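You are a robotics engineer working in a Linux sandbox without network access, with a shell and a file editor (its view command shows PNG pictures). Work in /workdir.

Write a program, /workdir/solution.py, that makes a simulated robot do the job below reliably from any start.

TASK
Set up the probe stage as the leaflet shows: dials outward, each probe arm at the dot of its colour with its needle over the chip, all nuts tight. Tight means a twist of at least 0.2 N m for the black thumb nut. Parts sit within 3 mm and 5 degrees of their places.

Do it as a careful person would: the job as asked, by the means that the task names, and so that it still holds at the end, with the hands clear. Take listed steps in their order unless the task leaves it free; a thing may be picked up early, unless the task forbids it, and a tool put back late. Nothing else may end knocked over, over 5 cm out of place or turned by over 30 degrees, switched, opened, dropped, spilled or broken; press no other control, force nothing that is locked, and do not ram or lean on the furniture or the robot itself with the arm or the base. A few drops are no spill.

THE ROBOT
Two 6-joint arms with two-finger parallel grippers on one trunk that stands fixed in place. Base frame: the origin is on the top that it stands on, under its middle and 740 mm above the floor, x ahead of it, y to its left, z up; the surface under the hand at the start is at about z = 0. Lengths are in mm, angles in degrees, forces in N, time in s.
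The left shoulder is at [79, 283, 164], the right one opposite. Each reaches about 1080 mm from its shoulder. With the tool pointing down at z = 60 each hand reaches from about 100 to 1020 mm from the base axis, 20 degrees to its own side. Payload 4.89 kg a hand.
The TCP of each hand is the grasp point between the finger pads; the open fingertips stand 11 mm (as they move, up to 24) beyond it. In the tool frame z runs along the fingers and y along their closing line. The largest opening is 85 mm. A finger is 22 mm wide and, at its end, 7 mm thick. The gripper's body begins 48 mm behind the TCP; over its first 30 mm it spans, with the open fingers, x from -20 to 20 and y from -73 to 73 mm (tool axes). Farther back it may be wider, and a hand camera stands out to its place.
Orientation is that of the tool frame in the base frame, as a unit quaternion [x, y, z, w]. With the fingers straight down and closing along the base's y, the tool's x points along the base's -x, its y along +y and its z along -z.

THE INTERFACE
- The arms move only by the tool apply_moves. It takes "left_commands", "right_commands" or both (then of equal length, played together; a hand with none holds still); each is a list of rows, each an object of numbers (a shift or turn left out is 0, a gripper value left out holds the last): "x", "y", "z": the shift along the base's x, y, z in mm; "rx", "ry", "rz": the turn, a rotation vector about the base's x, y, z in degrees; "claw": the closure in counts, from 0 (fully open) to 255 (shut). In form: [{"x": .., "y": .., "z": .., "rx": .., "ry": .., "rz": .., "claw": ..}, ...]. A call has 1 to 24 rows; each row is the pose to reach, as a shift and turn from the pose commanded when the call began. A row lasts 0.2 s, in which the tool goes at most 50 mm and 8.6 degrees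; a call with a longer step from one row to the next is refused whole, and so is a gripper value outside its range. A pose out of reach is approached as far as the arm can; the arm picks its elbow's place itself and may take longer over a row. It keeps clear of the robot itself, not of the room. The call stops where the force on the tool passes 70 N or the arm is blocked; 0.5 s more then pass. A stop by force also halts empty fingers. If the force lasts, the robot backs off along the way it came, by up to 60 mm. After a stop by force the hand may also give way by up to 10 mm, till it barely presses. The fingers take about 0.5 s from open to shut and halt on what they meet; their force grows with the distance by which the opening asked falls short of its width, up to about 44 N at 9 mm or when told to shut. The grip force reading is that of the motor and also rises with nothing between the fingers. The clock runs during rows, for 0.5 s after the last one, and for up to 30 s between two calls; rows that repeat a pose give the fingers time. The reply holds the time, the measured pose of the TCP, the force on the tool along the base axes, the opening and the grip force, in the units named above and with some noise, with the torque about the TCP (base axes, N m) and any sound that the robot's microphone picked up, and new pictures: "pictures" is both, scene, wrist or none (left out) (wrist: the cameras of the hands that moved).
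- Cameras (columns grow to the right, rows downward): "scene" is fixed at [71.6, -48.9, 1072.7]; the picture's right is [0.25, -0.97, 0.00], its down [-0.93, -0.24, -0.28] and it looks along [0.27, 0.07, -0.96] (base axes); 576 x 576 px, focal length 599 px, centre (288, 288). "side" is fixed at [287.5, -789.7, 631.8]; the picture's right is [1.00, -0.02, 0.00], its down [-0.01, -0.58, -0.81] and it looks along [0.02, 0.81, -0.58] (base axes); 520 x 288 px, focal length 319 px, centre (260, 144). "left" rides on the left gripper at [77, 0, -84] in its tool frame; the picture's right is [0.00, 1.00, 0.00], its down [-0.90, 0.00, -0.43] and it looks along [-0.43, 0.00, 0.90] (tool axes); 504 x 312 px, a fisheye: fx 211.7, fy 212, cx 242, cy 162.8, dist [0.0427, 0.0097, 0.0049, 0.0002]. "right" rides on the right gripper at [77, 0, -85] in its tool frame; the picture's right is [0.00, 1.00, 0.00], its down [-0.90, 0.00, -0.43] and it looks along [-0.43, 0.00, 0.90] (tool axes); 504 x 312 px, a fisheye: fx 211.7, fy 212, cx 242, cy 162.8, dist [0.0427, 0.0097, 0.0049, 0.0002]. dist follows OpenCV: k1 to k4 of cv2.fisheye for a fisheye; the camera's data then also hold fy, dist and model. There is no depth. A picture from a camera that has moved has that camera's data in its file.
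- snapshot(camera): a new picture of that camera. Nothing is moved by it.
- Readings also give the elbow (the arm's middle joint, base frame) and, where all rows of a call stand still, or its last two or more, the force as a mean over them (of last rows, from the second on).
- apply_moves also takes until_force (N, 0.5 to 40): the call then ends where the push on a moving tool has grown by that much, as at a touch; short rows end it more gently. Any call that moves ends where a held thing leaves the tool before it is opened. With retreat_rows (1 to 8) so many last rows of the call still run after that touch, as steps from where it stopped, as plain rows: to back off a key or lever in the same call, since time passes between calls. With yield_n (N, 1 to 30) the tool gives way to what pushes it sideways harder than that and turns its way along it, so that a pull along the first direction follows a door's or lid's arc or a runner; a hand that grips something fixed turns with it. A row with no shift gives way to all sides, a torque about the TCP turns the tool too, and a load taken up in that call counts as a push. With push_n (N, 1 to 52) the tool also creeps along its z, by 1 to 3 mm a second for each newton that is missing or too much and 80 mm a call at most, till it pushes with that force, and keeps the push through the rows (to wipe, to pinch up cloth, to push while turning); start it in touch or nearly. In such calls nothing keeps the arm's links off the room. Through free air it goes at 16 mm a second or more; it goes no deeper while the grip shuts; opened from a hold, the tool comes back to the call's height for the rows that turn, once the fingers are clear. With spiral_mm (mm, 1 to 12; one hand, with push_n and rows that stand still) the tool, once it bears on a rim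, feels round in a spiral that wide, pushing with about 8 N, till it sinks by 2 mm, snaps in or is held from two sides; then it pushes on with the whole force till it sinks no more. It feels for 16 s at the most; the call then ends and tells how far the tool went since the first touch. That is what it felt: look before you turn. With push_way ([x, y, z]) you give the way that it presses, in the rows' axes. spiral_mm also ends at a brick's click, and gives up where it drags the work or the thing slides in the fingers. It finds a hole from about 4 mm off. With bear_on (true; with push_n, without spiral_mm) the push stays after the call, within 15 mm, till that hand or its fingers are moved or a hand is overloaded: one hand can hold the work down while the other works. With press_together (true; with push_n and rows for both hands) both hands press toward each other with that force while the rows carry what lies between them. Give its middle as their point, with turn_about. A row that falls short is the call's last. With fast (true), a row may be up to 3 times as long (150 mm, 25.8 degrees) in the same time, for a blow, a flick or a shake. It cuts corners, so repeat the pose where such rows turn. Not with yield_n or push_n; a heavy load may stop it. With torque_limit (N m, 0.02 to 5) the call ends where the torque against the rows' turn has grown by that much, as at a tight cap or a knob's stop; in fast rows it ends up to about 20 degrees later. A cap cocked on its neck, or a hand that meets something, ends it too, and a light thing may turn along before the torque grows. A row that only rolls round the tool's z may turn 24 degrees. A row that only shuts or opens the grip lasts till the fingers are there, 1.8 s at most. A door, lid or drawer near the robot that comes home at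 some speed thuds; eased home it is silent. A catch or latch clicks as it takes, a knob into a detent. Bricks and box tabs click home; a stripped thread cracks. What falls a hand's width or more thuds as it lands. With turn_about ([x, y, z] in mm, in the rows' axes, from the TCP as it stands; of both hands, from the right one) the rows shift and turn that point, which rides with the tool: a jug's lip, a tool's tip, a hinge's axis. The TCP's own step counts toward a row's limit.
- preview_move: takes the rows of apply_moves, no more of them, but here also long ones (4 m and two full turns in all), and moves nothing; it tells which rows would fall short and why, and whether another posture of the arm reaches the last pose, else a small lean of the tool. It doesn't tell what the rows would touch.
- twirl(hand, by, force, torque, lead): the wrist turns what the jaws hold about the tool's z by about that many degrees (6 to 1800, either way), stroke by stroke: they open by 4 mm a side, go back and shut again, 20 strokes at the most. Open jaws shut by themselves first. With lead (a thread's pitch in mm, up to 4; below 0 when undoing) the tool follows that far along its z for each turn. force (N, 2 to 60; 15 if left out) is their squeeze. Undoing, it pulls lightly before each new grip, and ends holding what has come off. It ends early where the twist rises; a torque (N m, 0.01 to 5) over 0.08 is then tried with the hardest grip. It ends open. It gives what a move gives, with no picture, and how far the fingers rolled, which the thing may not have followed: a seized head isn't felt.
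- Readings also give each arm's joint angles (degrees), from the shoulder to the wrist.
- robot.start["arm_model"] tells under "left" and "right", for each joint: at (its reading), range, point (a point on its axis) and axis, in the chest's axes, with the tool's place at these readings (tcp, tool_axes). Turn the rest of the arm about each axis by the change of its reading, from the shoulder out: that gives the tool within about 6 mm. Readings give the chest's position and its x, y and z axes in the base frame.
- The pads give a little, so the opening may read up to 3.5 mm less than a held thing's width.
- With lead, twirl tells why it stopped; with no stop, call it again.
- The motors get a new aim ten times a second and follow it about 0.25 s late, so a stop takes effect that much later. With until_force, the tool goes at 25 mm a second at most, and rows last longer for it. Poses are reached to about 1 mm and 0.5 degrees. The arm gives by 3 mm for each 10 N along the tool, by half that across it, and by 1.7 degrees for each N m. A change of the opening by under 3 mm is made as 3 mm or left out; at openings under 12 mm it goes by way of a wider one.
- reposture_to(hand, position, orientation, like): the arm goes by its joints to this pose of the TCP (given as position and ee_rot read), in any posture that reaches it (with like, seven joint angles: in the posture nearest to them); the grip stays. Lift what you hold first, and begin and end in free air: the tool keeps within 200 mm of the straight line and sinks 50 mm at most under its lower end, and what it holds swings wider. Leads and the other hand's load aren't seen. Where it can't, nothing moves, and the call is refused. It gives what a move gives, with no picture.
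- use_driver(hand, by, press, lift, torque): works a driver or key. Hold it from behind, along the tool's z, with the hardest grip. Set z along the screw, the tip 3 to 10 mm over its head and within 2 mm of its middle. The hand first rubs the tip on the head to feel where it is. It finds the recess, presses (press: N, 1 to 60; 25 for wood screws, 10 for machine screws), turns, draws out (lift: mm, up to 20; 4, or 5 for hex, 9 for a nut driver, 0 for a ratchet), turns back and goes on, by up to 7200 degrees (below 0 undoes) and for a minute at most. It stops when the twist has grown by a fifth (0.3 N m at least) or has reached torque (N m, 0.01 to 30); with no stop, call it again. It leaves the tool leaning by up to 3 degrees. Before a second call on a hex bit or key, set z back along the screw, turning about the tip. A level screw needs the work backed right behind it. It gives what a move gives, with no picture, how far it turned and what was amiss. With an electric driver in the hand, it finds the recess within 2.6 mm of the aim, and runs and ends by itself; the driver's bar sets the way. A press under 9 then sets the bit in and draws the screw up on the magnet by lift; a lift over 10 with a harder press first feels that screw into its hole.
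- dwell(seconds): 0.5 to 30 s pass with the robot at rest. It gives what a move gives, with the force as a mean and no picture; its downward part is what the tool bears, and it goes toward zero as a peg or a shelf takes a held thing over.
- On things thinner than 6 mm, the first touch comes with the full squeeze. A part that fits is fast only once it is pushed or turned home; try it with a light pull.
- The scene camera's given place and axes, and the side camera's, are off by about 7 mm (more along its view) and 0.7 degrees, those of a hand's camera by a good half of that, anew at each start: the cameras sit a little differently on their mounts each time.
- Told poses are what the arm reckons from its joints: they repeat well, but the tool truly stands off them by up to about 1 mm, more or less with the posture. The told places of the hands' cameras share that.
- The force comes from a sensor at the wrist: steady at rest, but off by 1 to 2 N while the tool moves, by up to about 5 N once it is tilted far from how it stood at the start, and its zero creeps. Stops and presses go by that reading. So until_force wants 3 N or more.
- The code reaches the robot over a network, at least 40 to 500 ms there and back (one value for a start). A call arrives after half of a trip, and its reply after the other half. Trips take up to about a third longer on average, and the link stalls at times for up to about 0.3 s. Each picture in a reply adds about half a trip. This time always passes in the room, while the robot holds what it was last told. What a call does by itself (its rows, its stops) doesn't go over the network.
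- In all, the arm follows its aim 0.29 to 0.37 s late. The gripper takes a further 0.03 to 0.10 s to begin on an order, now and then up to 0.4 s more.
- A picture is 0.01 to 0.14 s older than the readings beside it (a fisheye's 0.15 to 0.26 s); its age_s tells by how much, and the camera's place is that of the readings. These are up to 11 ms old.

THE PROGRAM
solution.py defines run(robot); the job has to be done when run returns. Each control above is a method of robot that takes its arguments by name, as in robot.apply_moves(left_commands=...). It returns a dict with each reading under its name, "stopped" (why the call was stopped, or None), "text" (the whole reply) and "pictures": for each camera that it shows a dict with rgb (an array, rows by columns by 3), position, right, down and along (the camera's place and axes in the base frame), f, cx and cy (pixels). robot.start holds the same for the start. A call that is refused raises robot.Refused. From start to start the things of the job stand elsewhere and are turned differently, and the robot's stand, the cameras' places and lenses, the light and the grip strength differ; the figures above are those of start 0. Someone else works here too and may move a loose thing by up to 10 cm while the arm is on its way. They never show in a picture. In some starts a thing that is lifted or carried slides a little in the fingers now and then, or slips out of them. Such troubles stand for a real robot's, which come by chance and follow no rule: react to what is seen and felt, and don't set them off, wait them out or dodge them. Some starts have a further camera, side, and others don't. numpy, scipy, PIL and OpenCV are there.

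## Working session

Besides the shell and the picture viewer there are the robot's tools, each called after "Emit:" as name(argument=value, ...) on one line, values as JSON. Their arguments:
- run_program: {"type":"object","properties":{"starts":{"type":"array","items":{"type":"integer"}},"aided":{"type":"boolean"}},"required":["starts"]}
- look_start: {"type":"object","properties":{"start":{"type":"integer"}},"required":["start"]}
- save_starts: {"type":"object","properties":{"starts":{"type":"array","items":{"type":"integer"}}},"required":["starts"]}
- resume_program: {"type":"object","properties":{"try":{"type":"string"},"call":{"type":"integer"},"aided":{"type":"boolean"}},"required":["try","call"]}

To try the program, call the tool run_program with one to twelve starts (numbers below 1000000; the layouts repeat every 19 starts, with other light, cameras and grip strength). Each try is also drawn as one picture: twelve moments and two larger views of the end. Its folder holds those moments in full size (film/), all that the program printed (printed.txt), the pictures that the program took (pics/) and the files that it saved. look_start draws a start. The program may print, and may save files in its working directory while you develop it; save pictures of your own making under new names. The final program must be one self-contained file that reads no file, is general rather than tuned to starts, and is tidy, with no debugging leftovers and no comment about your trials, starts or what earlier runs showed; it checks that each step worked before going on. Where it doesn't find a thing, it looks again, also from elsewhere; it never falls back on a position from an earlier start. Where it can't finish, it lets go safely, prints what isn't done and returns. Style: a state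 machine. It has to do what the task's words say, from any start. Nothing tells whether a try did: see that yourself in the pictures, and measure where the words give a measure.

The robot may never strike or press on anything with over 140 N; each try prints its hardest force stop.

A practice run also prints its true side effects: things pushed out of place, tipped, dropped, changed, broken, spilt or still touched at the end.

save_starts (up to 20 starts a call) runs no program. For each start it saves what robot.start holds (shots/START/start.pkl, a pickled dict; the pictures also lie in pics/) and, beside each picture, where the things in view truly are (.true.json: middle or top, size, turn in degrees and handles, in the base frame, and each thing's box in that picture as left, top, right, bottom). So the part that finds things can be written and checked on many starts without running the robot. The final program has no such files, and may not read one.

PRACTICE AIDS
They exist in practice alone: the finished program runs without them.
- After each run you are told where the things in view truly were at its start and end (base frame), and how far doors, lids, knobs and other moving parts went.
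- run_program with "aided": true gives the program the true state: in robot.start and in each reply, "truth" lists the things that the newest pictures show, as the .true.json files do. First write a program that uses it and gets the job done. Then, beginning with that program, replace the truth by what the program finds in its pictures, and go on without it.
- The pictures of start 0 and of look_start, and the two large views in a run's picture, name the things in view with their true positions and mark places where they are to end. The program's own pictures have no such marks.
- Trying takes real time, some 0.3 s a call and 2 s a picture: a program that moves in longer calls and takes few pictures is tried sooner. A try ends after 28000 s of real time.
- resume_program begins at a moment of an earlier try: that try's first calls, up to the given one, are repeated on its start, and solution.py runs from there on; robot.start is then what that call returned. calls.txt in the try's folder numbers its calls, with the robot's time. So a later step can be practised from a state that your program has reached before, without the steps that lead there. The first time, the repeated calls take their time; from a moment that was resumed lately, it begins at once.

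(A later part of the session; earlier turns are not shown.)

```bash
cd /workdir; ls -la dev dev/src; wc -l dev/src/*; ls runs
```

```text
dev:
total 156
drwxr-xr-x 3 agent agent 4096 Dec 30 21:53 .
drwxr-xr-x 8 agent agent 4096 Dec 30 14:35 ..
-rw-r--r-- 1 agent agent 1485 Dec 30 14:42 cal0.py
-rw-r--r-- 1 agent agent 1302 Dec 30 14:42 cam0.py
-rw-r--r-- 1 agent agent 5292 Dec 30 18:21 collect.py
-rw-r--r-- 1 agent agent  224 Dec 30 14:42 corr1.npy
-rw-r--r-- 1 agent agent  224 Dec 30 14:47 corr1b.npy
-rw-r--r-- 1 agent agent 1567 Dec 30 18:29 data.py
-rw-r--r-- 1 agent agent 1060 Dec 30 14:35 e1.py
-rw-r--r-- 1 agent agent 1861 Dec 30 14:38 e2.py
-rw-r--r-- 1 agent agent 1234 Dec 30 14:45 e3.py
-rw-r--r-- 1 agent agent 2219 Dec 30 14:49 e4.py
-rw-r--r-- 1 agent agent 1703 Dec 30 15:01 e5.py
-rw-r--r-- 1 agent agent  325 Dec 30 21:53 ed.py
-rw-r--r-- 1 agent agent 1156 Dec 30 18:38 geo.py
-rw-r--r-- 1 agent agent  897 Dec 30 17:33 layouts.py
-rw-r--r-- 1 agent agent 1731 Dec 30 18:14 mock.py
-rw-r--r-- 1 agent agent  811 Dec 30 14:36 mont.py
drwxr-xr-x 2 agent agent 4096 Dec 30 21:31 src
-rw-r--r-- 1 agent agent 1106 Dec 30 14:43 t1.py
-rw-r--r-- 1 agent agent 2353 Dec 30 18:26 t10.py
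-rw-r--r-- 1 agent agent 2065 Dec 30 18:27 t11.py
-rw-r--r-- 1 agent agent 1198 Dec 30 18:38 t12.py
-rw-r--r-- 1 agent agent 1473 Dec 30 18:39 t13.py
-rw-r--r-- 1 agent agent  938 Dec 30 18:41 t14.py
-rw-r--r-- 1 agent agent 1312 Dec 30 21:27 t15.py
-rw-r--r-- 1 agent agent 1030 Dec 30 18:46 t16.py
-rw-r--r-- 1 agent agent  826 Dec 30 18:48 t17.py
-rw-r--r-- 1 agent agent 1373 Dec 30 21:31 t18.py
-rw-r--r-- 1 agent agent  748 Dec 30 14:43 t2.py
-rw-r--r-- 1 agent agent 1194 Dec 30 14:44 t3.py
-rw-r--r-- 1 agent agent  598 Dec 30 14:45 t4.py
-rw-r--r-- 1 agent agent 3493 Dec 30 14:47 t5.py
-rw-r--r-- 1 agent agent 1012 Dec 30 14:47 t6.py
-rw-r--r-- 1 agent agent 2735 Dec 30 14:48 t7.py
-rw-r--r-- 1 agent agent  917 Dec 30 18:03 t8.py
-rw-r--r-- 1 agent agent 1043 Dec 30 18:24 t9.py
-rw-r--r-- 1 agent agent 2719 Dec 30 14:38 xlib.py

dev/src:
total 120
drwxr-xr-x 2 agent agent  4096 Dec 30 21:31 .
drwxr-xr-x 3 agent agent  4096 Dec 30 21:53 ..
-rw-r--r-- 1 agent agent   267 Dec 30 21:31 00_head.py
-rw-r--r-- 1 agent agent  8311 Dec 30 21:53 10_geometry.py
-rw-r--r-- 1 agent agent  5550 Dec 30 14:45 20_body.py
-rw-r--r-- 1 agent agent  5138 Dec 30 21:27 30_model.py
-rw-r--r-- 1 agent agent  6966 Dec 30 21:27 35_kit.py
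-rw-r--r-- 1 agent agent  8315 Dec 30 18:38 40_picture.py
-rw-r--r-- 1 agent agent  3230 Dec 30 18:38 44_stage.py
-rw-r--r-- 1 agent agent 16730 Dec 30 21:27 46_search.py
-rw-r--r-- 1 agent agent  4187 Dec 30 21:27 48_bench.py
-rw-r--r-- 1 agent agent 15600 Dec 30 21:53 50_motion.py
-rw-r--r-- 1 agent agent  9402 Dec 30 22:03 55_planning.py
   13 dev/src/00_head.py
  212 dev/src/10_geometry.py
  115 dev/src/20_body.py
  106 dev/src/30_model.py
  135 dev/src/35_kit.py
  156 dev/src/40_picture.py
   60 dev/src/44_stage.py
  311 dev/src/46_search.py
   82 dev/src/48_bench.py
  325 dev/src/50_motion.py
  171 dev/src/55_planning.py
 1686 total
002_start0
003_start1
004_start1
005_start1
006_start1
007_start6
007_start7
007_start8
008_start0
008_start10
008_start12
008_start18
008_start2
008_start3
008_start5
008_start9
```

```bash
cd /workdir; cat dev/src/00_head.py dev/src/10_geometry.py dev/src/20_body.py
```

```text
"""Sets up the probe stage: chuck, chip carrier, positioners, probe arms and thumb nuts."""

import enum
import functools
import heapq
import itertools
import math

import cv2
import numpy as np
from scipy import ndimage
from scipy.spatial.transform import Rotation

# --------------------------------------------------------------------------------------
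# Geometry: poses are 4 x 4 matrices, lengths are in mm and angles in degrees
# --------------------------------------------------------------------------------------

X, Y, Z = np.eye(3)


def unit(v):
    v = np.asarray(v, float)
    return v / (np.linalg.norm(v, axis=-1, keepdims=True) + 1e-12)


def turn(axis, degrees):
    """Rotation matrix about an axis."""
    return cv2.Rodrigues(unit(axis) * math.radians(degrees))[0]


def turn_by(vector):
    """Rotation matrix of a rotation vector."""
    return cv2.Rodrigues(np.radians(np.asarray(vector, float)))[0]


def turn_vector(R):
    return Rotation.from_matrix(R).as_rotvec(degrees=True)


def angle(a, b):
    return math.degrees(math.acos(np.clip(unit(a) @ unit(b), -1, 1)))


def wrap(degrees, period=360):
    return (degrees + period / 2) % period - period / 2


def heading(v):
    return math.degrees(math.atan2(v[1], v[0]))


def pose(position=(0, 0, 0), R=None):
    T = np.eye(4)
    T[:3, 3] = position
    if R is not None:
        T[:3, :3] = R
    return T


def inverse(T):
    return pose(-T[:3, :3].T @ T[:3, 3], T[:3, :3].T)


def apply(T, points):
    return np.asarray(points, float) @ T[:3, :3].T + T[:3, 3]


def shifted(T, shift):
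    """The pose moved along the axes of the frame that it is given in."""
    return pose(T[:3, 3] + shift, T[:3, :3])


def nudged(T, step):
    """The pose moved by a shift and a rotation vector in its own axes."""
    return T @ pose(step[:3], turn_by(step[3:]))


def difference(A, B):
    """The shift and rotation vector, in the axes of A, that lead from A to B."""
    D = inverse(A) @ B
    return np.r_[D[:3, 3], turn_vector(D[:3, :3])]


def between(A, B, share):
    vector = turn_vector(B[:3, :3] @ A[:3, :3].T)
    return pose(A[:3, 3] + share * (B[:3, 3] - A[:3, 3]), turn_by(share * vector) @ A[:3, :3])


def frame_along(z, y_hint=Y):
    """Axes with the given z, and with y as near to the hint as can be."""
    z = unit(z)
    x = np.cross(y_hint, z)
    x = unit(x if np.linalg.norm(x) > 1e-6 else np.cross(z, [0.6, 0.0, 0.8]))
    return np.column_stack([x, np.cross(z, x), z])


class Solids:
    """A set of boxes and cylinders; a cylinder stands along the z axis of its frame."""

    def __init__(self, frames=(), halves=(), rounds=()):
        self.frames = np.array(frames, float).reshape(-1, 4, 4)
        self.halves = np.array(halves, float).reshape(-1, 3)
        self.rounds = np.array(rounds, bool)

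    def __add__(self, other):
        return Solids(np.concatenate([self.frames, other.frames]),
                      np.concatenate([self.halves, other.halves]),
                      np.concatenate([self.rounds, other.rounds]))

    def at(self, T):
        return Solids(T @ self.frames, self.halves, self.rounds)

    def grown(self, margin):
        return Solids(self.frames, self.halves + margin, self.rounds)

    def only(self, keep):
        return Solids(self.frames[keep], self.halves[keep], self.rounds[keep])

    def near(self, point, radius):
        return self.only(self.distances(np.array([point], float))[:, 0] < radius)

    def clears(self, points, clearance):
        """Tells whether all points keep this distance from the solids."""
        centres = self.frames[:, :3, 3]
        spans = np.einsum("nij,nj->ni", np.abs(self.frames[:, :3, :3]), self.halves) + clearance
        close = np.all((points.min(axis=0) < centres + spans) & (points.max(axis=0) > centres - spans), axis=1)
        within = np.ones((close.sum(), len(points)), bool)
        for i in range(3):
            within &= np.abs(points[:, i] - centres[close, i, None]) < spans[close, i, None]
        close[close] = within.any(axis=1)
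        return not close.any() or bool(self.only(close).distance(points[within.any(axis=0)]).min() > clearance)

    def local(self, points):
        return (points[None] - self.frames[:, None, :3, 3]) @ self.frames[:, :3, :3]

    def distances(self, points):
        local = self.local(points)
        q = np.abs(local) - self.halves[:, None]
        r = self.rounds
        q[r, :, 0] = np.hypot(local[r, :, 0], local[r, :, 1]) - self.halves[r, :1]
        q[r, :, 1] = -1e3
        return np.linalg.norm(np.maximum(q, 0), axis=2) + np.minimum(q.max(axis=2), 0)

    def distance(self, points):
        """Signed distance of each point from the nearest solid."""
        points = np.asarray(points, float).reshape(-1, 3)
        return self.distances(points).min(axis=0, initial=1e3)

    def depths(self, eye, rays):
        """How far each ray runs from the eye before it meets a solid."""
        start, way = self.local(eye[None]), rays @ self.frames[:, :3, :3] + 1e-9
        near, far = (-self.halves[:, None] - start) / way, (self.halves[:, None] - start) / way
        enter, leave = np.minimum(near, far), np.maximum(near, far)
        r = self.rounds
        a = (way[r, :, :2] ** 2).sum(axis=2)
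        b = (way[r, :, :2] * start[r, :, :2]).sum(axis=2)
        c = (start[r, :, :2] ** 2).sum(axis=2) - self.halves[r, :1] ** 2
        root = np.sqrt(np.maximum(b * b - a * c, 0))
        enter[r, :, :2], leave[r, :, :2] = ((-b - root) / a)[..., None], ((-b + root) / a)[..., None]
        enter = np.maximum(enter.max(axis=2), 0)
        return np.where(enter < leave.min(axis=2), enter, np.inf).min(axis=0, initial=np.inf)

    def hide(self, points, eye):
        """Tells for each point whether a solid stands between it and the eye."""
        return self.depths(eye, unit(points - eye)) < np.linalg.norm(points - eye, axis=1)

    def surface(self, spacing):
        """Points all over the surfaces, edges included."""
        clouds = []
        for T, half, is_round in zip(self.frames, self.halves, self.rounds):
            ticks = [np.linspace(-1, 1, int(2 * h / spacing) + 2) for h in half]
            grid = np.stack(np.meshgrid(*ticks), axis=-1).reshape(-1, 3)
            grid = grid[np.abs(grid).max(axis=1) == 1]
            if is_round:
                grid[:, :2] = unit(grid[:, :2]) * np.abs(grid[:, :2]).max(axis=1, keepdims=True)
            clouds.append(apply(T, grid * half))
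        return np.concatenate(clouds)

    def facets(self, area):
        """Points that each stand for so much of the surfaces, and their normals."""
        points, normals = [], []
        for T, half, is_round in zip(self.frames, self.halves, self.rounds):
            for axis, side in itertools.product(range(3), (1, -1)):
                size = 4 * half.prod() / half[axis] * (np.pi / 4 if is_round else 1)
                p = np.insert(2 * spread(int(size / area + 0.5), 2) - 1, axis, side, axis=1)
                n = np.tile(side * np.eye(3)[axis], (len(p), 1))
                if is_round:
                    p[:, :2] = unit(p[:, :2]) * np.abs(p[:, :2]).max(axis=1, keepdims=True)
                    n = n if axis == 2 else p * [1, 1, 0]
                points.append(apply(T, p * half))
                normals.append(n @ T[:3, :3].T)
        return np.concatenate(points), np.concatenate(normals)


def spread(count, dimensions):
    """Evenly spread points in the unit cube."""
    return (0.5 + np.arange(count)[:, None] * [0.8191725, 0.6710436, 0.5497005][:dimensions]) % 1


def sphere_depths(spheres, eye, rays):
    """How far each ray runs from the eye before it meets one of the spheres (x, y, z, radius)."""
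    centres = spheres[:, :3] - eye
    along = rays @ centres.T
    chord = along ** 2 - (centres ** 2).sum(axis=1) + spheres[:, 3] ** 2
    return np.where((chord > 0) & (along > 0), along - np.sqrt(np.abs(chord)), np.inf).min(axis=1)


def box(low, high):
    low, high = np.array(low, float), np.array(high, float)
    return Solids([pose((low + high) / 2)], [np.abs(high - low) / 2], [False])


def cylinder(a, b, radius):
    a, b = np.array(a, float), np.array(b, float)
    return Solids([pose((a + b) / 2, frame_along(b - a))],
                  [[radius, radius, np.linalg.norm(b - a) / 2]], [True])


def bar(a, b, width, thickness):
    """A box from a to b whose width lies along x."""
    a, b = np.array(a, float), np.array(b, float)
    return Solids([pose((a + b) / 2, frame_along(b - a, X))],
                  [[thickness / 2, width / 2, np.linalg.norm(b - a) / 2]], [False])


# --------------------------------------------------------------------------------------
# The robot's own body
# --------------------------------------------------------------------------------------

HANDS = ("left", "right")
OTHER = {"left": "right", "right": "left"}
SIDE = {"left": 1.0, "right": -1.0}
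FULL_OPENING = 85.2
LENS = np.array([77.0, 0.0, -84.5])
FINGERS_DOWN = np.diag([-1.0, 1.0, -1.0])

MAST = (cylinder((-3, 0, 0), (-3, 0, 50), 50) + cylinder((-3, 0, 50), (-3, 0, 82), 36)
        + box((-122, -29, 78), (73, 29, 97)) + cylinder((0, 0, 95), (-210, 0, 1000), 22))


def tool_pose(position, yaw=0.0, pitch=0.0):
    """Fingers down; at yaw 0 the camera looks ahead, and a positive pitch raises its gaze."""
    return pose(position, turn(Z, yaw) @ turn(Y, -pitch) @ FINGERS_DOWN)


def finger_link(opening):
    """The inner link of a finger as (y, z) in the tool frame."""
    y = (opening - FULL_OPENING) / 2 + 37.0
    return y, math.sqrt(57.5 ** 2 - y ** 2)


def fingertip(opening):
    """How far the fingertips stand beyond the TCP."""
    return finger_link(opening)[1] - 33.3


def pads(opening):
    tip, inner = fingertip(opening), opening / 2
    return (box((-11, inner, tip - 37.5), (11, inner + 7.5, tip))
            + box((-11, -inner, tip - 37.5), (11, -inner - 7.5, tip)))


def linkage(opening):
    """All of the gripper but its pads and camera, in the tool frame."""
    y, z = finger_link(opening)
    swing = math.atan2(37, 44) - math.atan2(y, z)
    crank = (30.6 + 31.7 * math.cos(swing - 0.12), -83.5 + 31.7 * math.sin(swing - 0.12))
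    solids = cylinder((0, 0, -142), (0, 0, -86), 38) + box((-29, -40, -90), (29, 40, -66))
    for s in (1, -1):
        inner, outer = (0, s * (13.2 + y), z - 77.5), (0, s * (31.2 + y), z - 84.0)
        solids += bar((0, s * 13.2, -77.5), inner, 39, 12)
        solids += bar((0, s * crank[0], crank[1]), outer, 27, 12)
        solids += bar(outer, (0, s * (opening / 2 + 5), z - 56), 16, 7)
        for joint, half in ((inner, 19.5), (outer, 13.5), ((0, s * crank[0], crank[1]), 13.5)):
            solids += cylinder(joint - half * X, joint + half * X, 6.5)
    return solids


CAMERA_CASE = box((56, -23, -122), (104, 23, -76)) + box((30, -10, -140), (80, 10, -105))


@functools.lru_cache(maxsize=None)
def hand_points(opening):
    """Points on the pads, and on the rest of the hand, in the tool frame."""
    return pads(opening).surface(3.0), (linkage(opening) + CAMERA_CASE).surface(9.0)


class Linkage:
    """Kinematics of one arm with its elbow up, from the arm model that the robot tells."""

    def __init__(self, hand, model, chest):
        points, tcp = np.array(model["point"], float), np.array(model["tcp"], float)
        across = unit(model["axis"][1])
        self.side = SIDE[hand]
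        self.base = points[0] + chest
        self.offsets = (points[[1, 3, 5]] - points[0]) @ across
        self.upper = np.linalg.norm(np.cross(points[3] - points[1], across))
        self.lower = np.linalg.norm(points[4] - points[3])
        self.wrist = abs((points[6] - points[5]) @ unit(model["axis"][5]))
        self.hand = np.linalg.norm(np.cross(tcp - points[5], unit(model["axis"][5])))
        self.ranges = np.array(model["range"], float)[[0, 1, 3, 4, 5, 6]]

    def solve(self, T):
        """Joint angles and the chain of joint centres for a tool pose, or None."""
        tool = T[:3, 2]
        centre = T[:3, 3] - self.hand * tool
        reach = math.hypot(*(centre - self.base)[:2])
        if reach < abs(self.offsets[2]) + 5:
            return None
        facing = heading(centre - self.base) - math.degrees(math.asin(self.offsets[2] / reach))
        ahead, across = turn(Z, facing)[:, :2].T
        axis = unit(np.cross(tool, across))
        forearm_end = centre - self.wrist * axis + (self.offsets[1] - self.offsets[2]) * across
        out, up = (forearm_end - self.base) @ ahead, (forearm_end - self.base)[2]
        bend = (out ** 2 + up ** 2 - self.upper ** 2 - self.lower ** 2) / (2 * self.upper * self.lower)
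        if abs(bend) > 1:
            return None
        bend = math.acos(bend)
        lean = math.atan2(out, up) - math.atan2(self.lower * math.sin(bend),
                                                self.upper + self.lower * math.cos(bend))
        elbow = self.base + self.upper * (math.sin(lean) * ahead + math.cos(lean) * Z)
        joints = np.array([
            -self.side * wrap(facing), math.degrees(lean), math.degrees(bend),
            math.degrees(lean + bend + math.atan2(axis[2], axis @ ahead)),
            angle(tool, -self.side * across),
            self.side * math.degrees(math.atan2(T[:3, 1] @ -axis, T[:3, 0] @ -axis))])
        inward = np.sign(self.offsets[0]) * across
        shoulder, wrist_top = self.base + self.offsets[0] * across, centre - self.wrist * axis
        links = [(self.base - 164 * Z, self.base - 150 * Z, 77), (self.base - 150 * Z, self.base + 12 * Z, 63),
                 (self.base, shoulder + 15 * inward, 63), (shoulder, elbow + self.offsets[0] * across, 54),
                 (elbow + self.offsets[0] * across + 15 * inward, elbow, 62),
                 (elbow + self.offsets[1] * across, forearm_end, 44),
                 (forearm_end - 15 * inward, wrist_top, 44), (wrist_top - 15 * axis, centre, 44),
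                 (centre - 18 * tool, centre + 95 * tool, 42)]
        return joints, links

    def within_range(self, joints, margin=3.0):
        return bool(np.all(joints > self.ranges[:, 0] + margin) and np.all(joints < self.ranges[:, 1] - margin))
```

```bash
cd /workdir; cat dev/src/30_model.py dev/src/35_kit.py
```

```text
# --------------------------------------------------------------------------------------
# Shape models: solids with their colours, and edges
# --------------------------------------------------------------------------------------

RED, BLUE, YELLOW, GREEN, BLACK, PALE = range(6)
COLOUR_NAMES = {RED: "red", BLUE: "blue", YELLOW: "yellow", GREEN: "green"}


def line(a, b, darker=(0, 0, 0), piece=4.0):
    """Edge pieces as rows of point, half tangent, the way to the darker side if known, and weight."""
    a, b = np.array(a, float), np.array(b, float)
    n = max(1, round(np.linalg.norm(b - a) / piece))
    points = a + (np.arange(n)[:, None] + 0.5) / n * (b - a)
    return np.hstack([points, np.tile((b - a) / (2 * n), (n, 1)), np.tile(darker, (n, 1)), np.ones((n, 1))])


def loop(corners, dark=0, piece=4.0):
    """A polygon's edges; dark is 1 where it is darker inside and -1 where it is brighter."""
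    corners = np.array(corners, float)
    return np.vstack([line(a, b, dark * unit(corners.mean(axis=0) - (a + b) / 2), piece)
                      for a, b in zip(corners, np.roll(corners, -1, axis=0))])


def rectangle(x0, x1, y0, y1, z):
    return [(x0, y0, z), (x1, y0, z), (x1, y1, z), (x0, y1, z)]


def circle(centre, radius, count, axis=Z):
    turns = np.arange(count) * 2 * np.pi / count
    return centre + radius * np.column_stack([np.cos(turns), np.sin(turns)]) @ frame_along(axis)[:, :2].T


def ring(centre, radius, dark=0, axis=Z, weight=1.0):
    count = int(np.clip(radius * 1.6, 12, 40))
    out = circle(np.zeros(3), 1.0, count, axis)
    return np.hstack([centre + radius * out, np.cross(axis, out) * np.pi * radius / count, -dark * out,
                      np.full((count, 1), weight)])


def moved_edges(edges, T):
    return np.hstack([apply(T, edges[:, :3]), edges[:, 3:6] @ T[:3, :3].T, edges[:, 6:9] @ T[:3, :3].T,
                      edges[:, 9:]])


class Model:
    """A rigid thing: its solids, its sharp edges and its round sides (a, b, radius, dark)."""

    def __init__(self, solids, edges, barrels=()):
        self.solids, self.edges, self.barrels = solids, np.vstack(edges), barrels
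        self.core = solids.grown(-0.12)

    def outline(self, eye):
        """The edge pieces that an eye in the model's frame sees."""
        edges = [self.edges]
        for a, b, radius, dark in self.barrels:
            a, b = np.array(a, float), np.array(b, float)
            side = unit(np.cross(b - a, eye - a))
            edges += [line(a + s * radius * side, b + s * radius * side, -dark * s * side) for s in (1, -1)]
        edges = np.vstack(edges)
        return np.split(edges[~self.core.hide(edges[:, :3], eye)], (3, 6, 9), axis=1)


class Kind(Model):
    """A kind of loose part.

    pieces: its solids, each with a colour and the weight of that colour as evidence
    ups: its axes that may point up at rest, the upright one first
    twins: turns about its centre after which it looks much the same
    patch: its colours, height and half width as seen from above
    flanks: where to grip it, as the pose of a zone with the closing line along y, and its half sizes
    """

    SIGHTS = unit(np.column_stack([np.cos(np.arange(160) * 2.39996), np.sin(np.arange(160) * 2.39996),
                                   np.tan(np.arcsin(np.linspace(-0.994, 0.994, 160)))]))
    SAMPLES = 72

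    def __init__(self, name, pieces, edges, barrels, *, centre, ups, twins, patch, flanks, is_round=False, needle=None):
        super().__init__(sum((solids for solids, _, _ in pieces), Solids()), edges, barrels)
        self.name, self.pieces, self.patch, self.flanks = name, pieces, patch, flanks
        self.is_round, self.needle = is_round, needle
        self.centre, self.ups = np.array(centre, float), np.array(ups, float)
        self.twins = [pose(self.centre - R @ self.centre, R) for R in twins]
        self.cloud = self.solids.surface(4.0)
        corners = self.solids.surface(9.0)
        self.feet = corners[self.solids.distance(corners + 0.5 * unit(corners - self.centre)) > 0]

    def skin(self):
        """For each line of sight: evenly weighted points, their normals and colours, and the whole weight."""
        points, normals, colours = [], [], []
        for solids, colour, weight in self.pieces:
            p, n = solids.facets(4.0 / weight)
            bare = self.solids.distance(p + 0.05 * n) > 0
            points += list(p[bare])
            normals += list(n[bare])
            colours += [colour] * bare.sum()
        points, normals, picks, weights = np.array(points), np.array(normals), [], []
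        for sight in self.SIGHTS:
            seen = ~self.solids.hide(points + 0.1 * normals, self.centre + 300 * sight)
            shares = np.cumsum(np.maximum(normals @ sight, 0) * seen)
            picks.append(np.searchsorted(shares, (np.arange(self.SAMPLES) + 0.5) / self.SAMPLES * shares[-1]))
            weights.append(shares[-1])
        return ((points - self.centre).astype(np.float32)[picks], normals.astype(np.float32)[picks],
                np.array(colours)[picks], np.array(weights) / max(weights))


# --------------------------------------------------------------------------------------
# The kit. A part's frame lies at the foot of its bore, with x pointing outward
# --------------------------------------------------------------------------------------

BOARD_TOP, PLATE_TOP, STUD_TOP = 8.0, 26.0, 80.0
STATIONS = (58.0, 122.0, -122.0, -58.0)
STUD_RADIUS, DOT_RADIUS = 82.0, 122.0


def station_frame(direction, height=0.0):
    return pose(R=turn(Z, direction)) @ pose((STUD_RADIUS, 0, height))


def stage_model():
    """The base plate, in a frame on the table under its centre pin."""
    z = PLATE_TOP
    solids = box((-94.5, -129.5, 0), (94.5, 129.5, z)) + cylinder((0, 0, z), (0, 0, z + 8), 5)
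    edges = [loop(rectangle(-94.1, 94.1, -129, 129, z), 0, 8), ring((0, 0, z + 8), 4.2),
             loop(rectangle(-89.3, -76.7, -25, 25, z), -1)]
    barrels = []
    for direction in STATIONS:
        T = station_frame(direction)
        fittings = cylinder((0, 0, z), (0, 0, STUD_TOP - 1), 3)
        marks = [ring((DOT_RADIUS - STUD_RADIUS, 0, z), 7, -1), ring((0, 0, STUD_TOP), 2)]
        for end in (1, -1):
            outer, inner, short, top = 26.3 * end, 23.6 * end, 16.3 * end, z + 7
            fittings += box((outer, -18.3, z), (inner, 18.3, top))
            marks += [line((outer, -18.3, top), (outer, 18.3, top), end * X),
                      line((inner, -15.6, top), (inner, 15.6, top))]
            for side in (1, -1):
                fittings += box((outer, 18.3 * side, z), (short, 15.6 * side, top))
                marks.append(line((outer, 18.3 * side, top), (short, 18.3 * side, top), side * Y, 5))
        solids += fittings.at(T)
        edges.append(moved_edges(np.vstack(marks), T))
        barrels.append((apply(T, (0, 0, 64)), apply(T, (0, 0, 76)), 3, 0))
    return Model(solids, edges, barrels)


def board_solids():
    """The kit board with the rests for the probe arms, in the stage's frame."""
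    solids = box((-108, -380, -10), (212, 380, BOARD_TOP))
    for x, y in itertools.product((-23, -76), (-256, -220, 220, 256)):
        solids += box((x - 12, y - 4, 0), (x + 12, y + 4, 16))
    return solids


def disc(radius, z0, z1):
    return cylinder((0, 0, z0), (0, 0, z1), radius)


def upright_edges(x0, x1, half_width, height):
    return [line((x, y, 0), (x, y, height)) for x in (x0, x1) for y in (-half_width, half_width)]


def round_flanks(radius, z0, z1):
    return [(pose((0, 0, (z0 + z1) / 2), turn(Z, way)), (0, radius, (z1 - z0) / 2)) for way in range(0, 180, 15)]


def box_flanks(centre, x, y, z):
    return [(pose(centre), (x, y, z)), (pose(centre, turn(X, 90)), (x, z, y))]


def chuck_kind():
    wall = Solids()
    for direction in range(0, 360, 20):
        wall += box((19.3, -4.4, 12), (26.4, 4.4, 16)).at(pose(R=turn(Z, direction)))
    edges = [ring((0, 0, 0), 26.8), ring((0, 0, 16), 26.5), ring((0, 0, 16), 19.3), ring((0, 0, 12), 19.2),
             ring((0, 0, -0.1), 5.5, 1)]
    pieces = [(disc(26.8, 0, 12) + wall, YELLOW, 0.5), (disc(5.5, -0.1, 1), BLACK, 1)]
    return Kind("chuck", pieces, edges, [((0, 0, 0), (0, 0, 16), 26.8, 0)], centre=(0, 0, 8), ups=[Z, -Z, X],
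                twins=[turn(X, 180)], patch=([YELLOW], 14, 26), flanks=round_flanks(26.8, 0, 16), is_round=True)


def carrier_kind():
    edges = [ring((0, 0, 0), 18), ring((0, 0, 13), 18), loop(rectangle(-11.5, 11.5, -11.5, 11.5, 14.2), 1),
             loop(rectangle(-5.8, 5.8, -5.8, 5.8, 15), -1)]
    pieces = [(disc(18, 0, 13), PALE, 1), (box((-11.5, -11.5, 13), (11.5, 11.5, 14.2)), BLACK, 2),
              (box((-5.8, -5.8, 14), (5.8, 5.8, 15)), PALE, 0.3)]
    return Kind("chip carrier", pieces, edges, [((0, 0, 0), (0, 0, 13), 18, 0)], centre=(0, 0, 7), ups=[Z, -Z, X],
                twins=[turn(X, 180), turn(Z, 45)], patch=([PALE, BLACK], 13, 17), flanks=round_flanks(18, 0, 13),
                is_round=True)


def positioner_kind():
    dial = (26.3, 0, 20), (34.8, 0, 20)
    body = box((-22, -14, 0), (22, 14, 30))
    edges = [loop(rectangle(-22, 22, -14, 14, 0)), loop(rectangle(-22.1, 22.1, -14.1, 14.1, 10.4), 0, 8),
             ring(dial[0], 6.5, 1, X, 2), ring(dial[1], 6.5, 1, X, 2)]
    edges += [ring((0, 0, z), 3.7, 1, weight=3) for z in (-0.1, 30.1)] + upright_edges(-22, 22, 14, 34)
    for side in (1, -1):
        body += box((-22, 7.8 * side, 30), (22, 14 * side, 34))
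        edges += [loop(rectangle(-22, 22, 7.8 * side, 14 * side, 34)), line((22 * side, -6.5, 30), (22 * side, 6.5, 30))]
    pieces = [(body, PALE, 1), (cylinder(*dial, 6.5), BLACK, 3), (disc(3.7, -0.1, 30.1), BLACK, 5)]
    return Kind("positioner", pieces, edges, [(*dial, 6.5, 1)], centre=(0, 0, 17), ups=[Z, Y, -Y, X, -Z],
                twins=[turn(axis, 180) for axis in (X, Y, Z)] + [turn(X, 90), turn(X, -90)],
                patch=([PALE], 32, 16), flanks=box_flanks((0, 0, 17), 22, 14, 17))


def arm_kind(colour):
    rod, needle = ((-26, 0, 7), (-62.5, 0, 7)), np.array([(-62.5, 0, 7), (-76, 0, -2.5)])
    edges = [loop(rectangle(-26, 22, -6, 6, z)) for z in (0, 12)] + upright_edges(-26, 22, 6, 12)
    edges += [ring((0, 0, z), 3.65, 1, weight=3) for z in (-0.1, 12.1)] + [line((-62.5, -1, 7), (-62.5, 1, 7))]
    pieces = [(box((-26, -6, 0), (22, 6, 12)), colour, 1), (cylinder(*rod, 1.75), YELLOW, 2),
              (disc(3.65, -0.1, 12.1), BLACK, 4), (cylinder(*needle, 0.5), PALE, 0.01)]
    return Kind(f"{COLOUR_NAMES[colour]} probe arm", pieces, edges, [(*rod, 1.75, 0)], centre=(-2, 0, 6),
                ups=[Z, Y, -Y, -X, -Z], twins=[turn(X, roll) for roll in (90, 180, 270)], patch=([colour], 11, 9),
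                flanks=box_flanks((-2, 0, 6), 24, 6, 6), needle=needle)


def nut_kind():
    edges = [ring((0, 0, 4), 12.8, 1), ring((0, 0, 13.5), 12.8), ring((0, 0, 0), 7.5), ring((0, 0, 14), 4.8, -1),
             ring((0, 0, 14.1), 3, 1)]
    pieces = [(disc(12.8, 4, 13.5) + disc(7.5, 0, 4), BLACK, 2), (disc(4.8, 13, 14), YELLOW, 6),
              (disc(3, 13.5, 14.1), BLACK, 1)]
    barrels = [((0, 0, 4), (0, 0, 13.5), 12.8, 1), ((0, 0, 0), (0, 0, 4), 7.5, 1)]
    return Kind("thumb nut", pieces, edges, barrels, centre=(0, 0, 8.5), ups=[Z, -Z, X], twins=[turn(X, 180)],
                patch=([BLACK, YELLOW], 12, 13), flanks=round_flanks(12.8, 4, 13.5), is_round=True)


CHUCK, CARRIER, POSITIONER, NUT = chuck_kind(), carrier_kind(), positioner_kind(), nut_kind()
PROBE_ARMS = {colour: arm_kind(colour) for colour in COLOUR_NAMES}
CHIP_SQUARES = np.array([(s * x, s * y, 15) for s in (1, -1) for x, y in ((-1.4, 4.3), (1.4, 1.4), (4.3, -1.4))])
STAGE = stage_model()
PLATE = box((-94.5, -129.5, 0), (94.5, 129.5, PLATE_TOP))
BOARD = board_solids()
TABLE = box((-400, -1200, -100), (1200, 1200, 0))
BACK_WALL = box((705, -1200, 0), (900, 1200, 900))


def leaflet_space(y0, y1):
    """The wedge that the leaflet takes up, leaning back behind the board."""
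    slope = pose((489, 0, 0), turn(Y, 35))
    return box((0, y0, -20), (250, y1, 335)).at(slope)
```

```bash
cd /workdir; cat dev/src/40_picture.py dev/src/44_stage.py dev/src/48_bench.py
```

```text
# --------------------------------------------------------------------------------------
# Pictures, and fitting the edges of a model to them
# --------------------------------------------------------------------------------------

class Picture:
    """A hand camera's picture with its place, the hand's pose and the hand's own outline."""

    FIELD = 1.08

    def __init__(self, data, tool, opening, mount, spheres):
        u, _, vt = np.linalg.svd(np.column_stack([data["right"], data["down"], data["along"]]))
        self.told = pose(data["position"], u @ vt)
        self.eye = nudged(self.told, mount)
        self.tool, self.spheres = tool, spheres
        self.hand = (pads(opening) + linkage(opening)).at(tool)
        self.focal = np.array([data["f"], data["fy"]], float)
        self.centre = np.array([data["cx"], data["cy"]], float)
        self.distortion = np.array(data["dist"], float)
        self.image = cv2.GaussianBlur(np.asarray(data["rgb"], np.float32), (0, 0), 0.6)
        self.size = np.array(self.image.shape[1::-1])

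    def bend(self, theta):
        k, t = self.distortion, theta * theta
        return theta * (1 + t * (k[0] + t * (k[1] + t * (k[2] + t * k[3]))))

    def pixels(self, local):
        """Pixels of points that are given in the camera's frame."""
        r = np.hypot(local[..., 0], local[..., 1]) + 1e-9
        scale = self.bend(np.arctan2(r, local[..., 2])) / r
        return local[..., :2] * scale[..., None] * self.focal + self.centre

    def project(self, points):
        return self.pixels(apply(inverse(self.eye), points))

    def rays(self, pixels):
        flat = (np.asarray(pixels, float) - self.centre) / self.focal
        r = np.linalg.norm(flat, axis=-1, keepdims=True) + 1e-9
        table = np.linspace(0, 1.5, 300)
        theta = np.interp(r, self.bend(table), table)
        return np.concatenate([flat / r * np.sin(theta), np.cos(theta)], axis=-1) @ self.eye[:3, :3].T

    def on_level(self, pixels, height):
        """Where the rays of these pixels meet a level plane."""
        rays = self.rays(pixels)
        return self.eye[:3, 3] + rays * (height - self.eye[2, 3]) / np.minimum(rays[..., 2:], -0.05)

    def inside(self, pixels, margin=4):
        return (np.all((pixels > margin) & (pixels < self.size - 1 - margin), axis=-1)
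                & (np.linalg.norm((pixels - self.centre) / self.focal, axis=-1) < self.FIELD))

    def shows(self, points, solids=MAST, margin=12):
        """Tells for each point whether it is in the picture with none of the robot before it."""
        eye = self.eye[:3, 3]
        return (self.inside(self.project(points), margin) & ~(self.hand + solids).hide(points, eye)
                & (sphere_depths(self.spheres, eye, unit(points - eye)) > np.linalg.norm(points - eye, axis=1)))

    def sample(self, pixels, layer=None):
        layer = self.image if layer is None else layer
        flat = pixels.reshape(-1, 2).astype(np.float32)
        rows = np.concatenate([flat, np.zeros((-len(flat) % 1024, 2), np.float32)]).reshape(-1, 1024, 2)
        values = cv2.remap(layer, rows, None, cv2.INTER_LINEAR, borderMode=cv2.BORDER_REPLICATE)
        return values.reshape(-1, *layer.shape[2:])[:len(flat)].reshape(pixels.shape[:-1] + layer.shape[2:])


class Edges:
    """What one picture shows of a model's edges: for each piece, the line that it was found on."""

    STEP = 0.5

    def __init__(self, picture, model, T, reach, others):
        eye = picture.eye[:3, 3]
        points, tangents, darker, telling = model.outline(apply(inverse(T), eye))
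        world = apply(T, points)
        pixels = picture.project(world)
        along = picture.project(world + tangents @ T[:3, :3].T) - pixels
        seen = picture.inside(pixels) & (np.linalg.norm(along, axis=1) > 0.4)
        seen[seen] = ~(picture.hand.grown(0.8) + others).hide(world[seen], eye)
        self.picture, self.points = picture, points[seen]
        pixels, along, darker = pixels[seen], along[seen], darker[seen]
        self.normals = unit(along[:, ::-1] * [1, -1])
        self.lines, self.weights, self.found = np.zeros((3, len(pixels)))
        self.lengths = self.own_lengths(pixels, along) * telling[seen, 0]
        if not len(pixels):
            return
        sign = np.sign(((picture.project(world[seen] + darker @ T[:3, :3].T) - pixels) * self.normals).sum(axis=1))
        sign[~darker.any(axis=1)] = 0
        offsets = np.arange(-reach - 1, reach + 1.01, self.STEP)
        grid = (pixels[:, None, None] + np.array([-0.67, 0, 0.67])[:, None, None] * along[:, None, None]
                + offsets[:, None] * self.normals[:, None, None])
        profile = picture.sample(grid).mean(axis=1)
        slope = profile[:, 2:] - profile[:, :-2]
        strength = np.sqrt((slope ** 2).mean(axis=2)) * (slope.sum(axis=2) * sign[:, None] <= 0)
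        middle = strength[:, 1:-1]
        peaks = middle * ((middle >= strength[:, :-2]) & (middle > strength[:, 2:]))
        best = (np.sqrt(peaks) * np.exp(-0.5 * (offsets[2:-2] / reach) ** 2)).argmax(axis=1)
        row = np.arange(len(best))
        low, top, high = strength[row, best], peaks[row, best], strength[row, best + 2]
        self.found = offsets[best + 2] + self.STEP * np.clip(
            0.5 * (low - high) / np.minimum(low - 2 * top + high, -1e-6), -0.5, 0.5)
        self.lines = (pixels * self.normals).sum(axis=1) + self.found
        faint = 2.5 + 0.025 * profile.mean(axis=(1, 2))
        self.weights = top ** 3 / (top ** 3 + faint ** 3)

    def own_lengths(self, pixels, along):
        """The pieces' lengths in pixels, shared out where several fall on the same line."""
        lengths = 2 * np.linalg.norm(along, axis=1)
        apart = pixels[None] - pixels[:, None]
        across, ahead = (np.abs(np.einsum("ijk,ik->ij", apart, way)) for way in (self.normals, unit(along)))
        overlap = np.clip(((lengths[None] + lengths[:, None]) / 2 - ahead) / lengths[:, None], 0, 1)
        overlap *= np.clip(2 - across, 0, 1) * (np.abs(self.normals @ self.normals.T) > 0.9)
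        return lengths / overlap.sum(axis=1)

    def misses(self, relative):
        """Distances in pixels from the found lines, for the model's pose in the camera's frame."""
        return (self.picture.pixels(apply(relative, self.points)) * self.normals).sum(axis=1) - self.lines


def fit_edges(pictures, model, poses, spreads, reaches, others=Solids()):
    """Finds the parameters that put the model's edges on those of the pictures.

    poses(x, picture) gives the camera's and the model's pose; x starts at zero and is drawn
    there as if it had the standard deviations in spreads. Returns x, the share of the visible
    edges that the pictures confirm, and their length in pixels.
    """
    x, scale = np.zeros(len(spreads)), np.asarray(spreads, float)

    def misses(at):
        pairs = (poses(at, e.picture) for e in edges)
        return np.concatenate([e.misses(inverse(eye) @ T) for e, (eye, T) in zip(edges, pairs)])

    for reach in reaches:
        edges = []
        for picture in pictures:
            picture.eye, T = poses(x, picture)
            edges.append(Edges(picture, model, T, reach, others))
        weights = np.concatenate([e.weights for e in edges])
        if len(weights) < 8:
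            return x, 0.0, 0.0
        miss = misses(x)
        slopes = np.column_stack([(misses(x + 0.01 * d) - miss) / 0.01 for d in np.eye(len(x))])
        step, noise = np.zeros(len(x)), max(0.35, reach / 4)
        for width in (2.0, 1.4, 1.0, 1.0):
            w = weights / (1 + ((miss + slopes @ step) / (width * noise * 1.5)) ** 2) ** 2 / (2 * noise) ** 2
            step = np.linalg.solve(slopes.T @ (slopes * w[:, None]) + np.diag(scale ** -2),
                                   -slopes.T @ (w * miss) - x / scale ** 2)
        x = x + step
    lengths = np.concatenate([e.lengths for e in edges])
    return x, float(np.average(weights * np.exp(-0.5 * (misses(x) / 0.6) ** 2), weights=lengths)), lengths.sum()


def fit_pose(pictures, model, T, spreads, reaches=(4, 3, 2, 1.5, 1.5), others=Solids()):
    """Refines a model's pose; the spreads are along and about its own axes."""
    x, support, _ = fit_edges(pictures, model, lambda x, p: (p.eye, nudged(T, x)), spreads, reaches, others)
    return nudged(T, x), support


# --------------------------------------------------------------------------------------
# Finding the stage, and the cameras' places on their mounts
# --------------------------------------------------------------------------------------

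def level_grid(x0, x1, y0, y1, z, spacing):
    xs, ys = np.meshgrid(np.arange(x0, x1, spacing), np.arange(y0, y1, spacing))
    return np.stack([xs, ys, np.full(xs.shape, z)], axis=-1)


def yellowness(rgb):
    return np.log((rgb[..., :2].min(axis=-1) + 8) / (rgb[..., 2] + 8))


def find_stage(picture):
    """Looks for a dark rectangle of the plate's size with a yellow label at its front."""
    spacing = 3.0
    grid = level_grid(90, 560, -450, 450, PLATE_TOP, spacing)
    shown = picture.shows(grid.reshape(-1, 3), margin=4).reshape(grid.shape[:2])
    rgb = picture.sample(picture.project(grid))
    brightness, grey = rgb.mean(axis=2), np.abs(np.log((rgb[..., 0] + 8) / (rgb[..., 1] + 8))) < 0.2
    best, best_support = None, 0.3
    for share in (0.7, 0.6, 0.5):
        dark = shown & grey & (brightness < share * np.percentile(brightness[shown], 80))
        dark = ndimage.binary_fill_holes(ndimage.binary_closing(dark, iterations=1))
        dark = cv2.morphologyEx(dark.astype(np.uint8), cv2.MORPH_OPEN, np.ones((13, 13)))
        for contour in cv2.findContours(dark, cv2.RETR_EXTERNAL, cv2.CHAIN_APPROX_SIMPLE)[0]:
            centre, size, yaw = cv2.minAreaRect(contour)
            if np.abs(np.sort(size) * spacing - [190, 260]).max() > 35:
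                continue
            yaw += 90 * (size[0] > size[1])
            guesses = [pose((*(grid[0, 0, :2] + np.multiply(centre, spacing)), 0), turn(Z, yaw + half))
                       for half in (0, 180)]
            label = level_grid(-92, -72, -20, 20, PLATE_TOP, 2.0)
            guess = max(guesses, key=lambda T: yellowness(picture.sample(picture.project(apply(T, label)))).mean())
            T, support = fit_pose([picture], STAGE, guess, (10, 10, 10, 1, 1, 5), (8, 6, 4, 3, 2, 1.5))
            if support > best_support:
                best, best_support = pose((*T[:2, 3], 0), turn(Z, heading(T[:, 0]))), support
    return best


def calibrate(pictures, stage):
    """The camera's offset on its mount and the stage's pose, from pictures of the stage."""
    def poses(x, picture):
        return nudged(picture.told, x[:6]), nudged(stage, [x[6], x[7], 0, 0, 0, x[8]])

    x, support, _ = fit_edges(pictures, STAGE, poses, (5, 5, 8, 1, 1, 1, 8, 8, 3), (12, 9, 7, 5, 4, 3, 2, 1.5, 1.5))
    return x[:6], poses(x, pictures[0])[1], support


def dot_colours(pictures, stage):
    """The colour of the dot at each station."""
    hues = np.zeros((len(STATIONS), 3))
    for (i, direction), picture in itertools.product(enumerate(STATIONS), pictures):
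        dot = apply(stage @ pose(R=turn(Z, direction)), circle((DOT_RADIUS, 0, PLATE_TOP), 3, 8))
        rgb = np.log(picture.sample(picture.project(dot[picture.shows(dot, STAGE.core)])) + 8)
        hues[i] += (rgb - rgb.mean(axis=1, keepdims=True)).sum(axis=0)
    ideal = unit([(2, -1, -1), (-1, 0, 1), (1, 1, -2), (-1, 1.5, -0.5)])
    return max(itertools.permutations(COLOUR_NAMES), key=lambda order: (unit(hues) * ideal[list(order)]).sum())


# --------------------------------------------------------------------------------------
# What is known of the bench
# --------------------------------------------------------------------------------------

class Bench:
    """The stage, the leaflet, and the parts that lie loose or sit in their places."""

    STOCK = {PROBE_ARMS[RED]: 1, PROBE_ARMS[BLUE]: 1, PROBE_ARMS[GREEN]: 1, CHUCK: 1, PROBE_ARMS[YELLOW]: 1,
             POSITIONER: 4, CARRIER: 1, NUT: 4}

    def __init__(self):
        self.stage, self.leaflet = None, leaflet_space(-450, 450)
        self.loose, self.fitted = [], []

    @property
    def furniture(self):
        return MAST + BACK_WALL + self.leaflet

    def blanket(self, height):
        """The furniture, with a layer over the table and over the stage that holds all that lies there."""
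        solids = self.furniture + box((-400, -1200, -100), (1200, 1200, height))
        if self.stage is None:
            return solids + box((100, -400, 0), (450, 400, STUD_TOP + 10))
        solids += box((-75, -110, 0), (75, 110, STUD_TOP + 6)).at(self.stage)
        for part in self.loose:
            if apply(part.pose, part.kind.feet)[:, 2].max() > height:
                solids += part.solids.grown(10)
        return solids

    def screens(self, without=None):
        """What may stand between a camera and a part."""
        others = (part.kind.core.at(part.pose) for part in self.loose + self.fitted if part is not without)
        return sum(others, STAGE.core.at(self.stage))

    def obstacles(self, without=None):
        """What a hand must not touch; loose parts are less sure than the rest."""
        solids = self.furniture + TABLE
        if self.stage is not None:
            solids += (BOARD + STAGE.solids).at(self.stage)
        for parts, margin in ((self.loose, 1.2), (self.fitted, 0.0)):
            solids = sum((part.solids.grown(margin) for part in parts if part is not without), solids)
        return solids

    def ground(self, without=None):
        return Ground(sum((part.solids for part in self.fitted if part is not without), (BOARD + PLATE).at(self.stage)))

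    def search(self, kind, views, without=None):
        return Search(kind, views, self.ground(without), self.screens(without))

    def missing(self, kind):
        return self.STOCK[kind] - sum(part.kind is kind for part in self.loose + self.fitted)

    def forget(self, part):
        self.loose = [other for other in self.loose if other is not part]

    def find_leaflet(self, views):
        """Narrows the room that is kept for the leaflet to the run of paper behind the board."""
        ys = np.arange(-450, 451, 5.0)
        line_behind = np.column_stack([np.full(len(ys), 560.0), ys, np.zeros(len(ys))])
        paper = np.convolve(top_view(views, line_behind, [PALE, BLACK]), np.ones(85) / 85, "same")
        if paper.max() > 0.6:
            self.leaflet = leaflet_space(ys[paper.argmax()] - 240, ys[paper.argmax()] + 240)

    def take_stock(self, views, area):
        """Adds the parts that are still missing, as far as the views show them within an area."""
        ground = self.ground()
        for kind in self.STOCK:
            if self.missing(kind) <= 0:
                continue
            taken = sum((part.solids for part in self.loose + self.fitted), self.furniture)
            places = [p for p in likely_places(kind, views, ground, area) if taken.distance(p)[0] > 5]
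            found = []
            for place in places[:self.missing(kind) + 6]:
                if sum(part.support > 0.5 for part in found) >= self.missing(kind):
                    break
                part = Search(kind, best_views(views, place), ground, self.screens()).around(place, 20)
                if part and not any(part.overlaps(other) for other in self.loose + self.fitted):
                    rivals = [other for other in found if part.overlaps(other)]
                    if all(part.support > other.support for other in rivals):
                        found = [other for other in found if other not in rivals] + [part]
            self.loose += sorted(found, key=lambda part: -part.support - 0.5 * part.share)[:self.missing(kind)]
```

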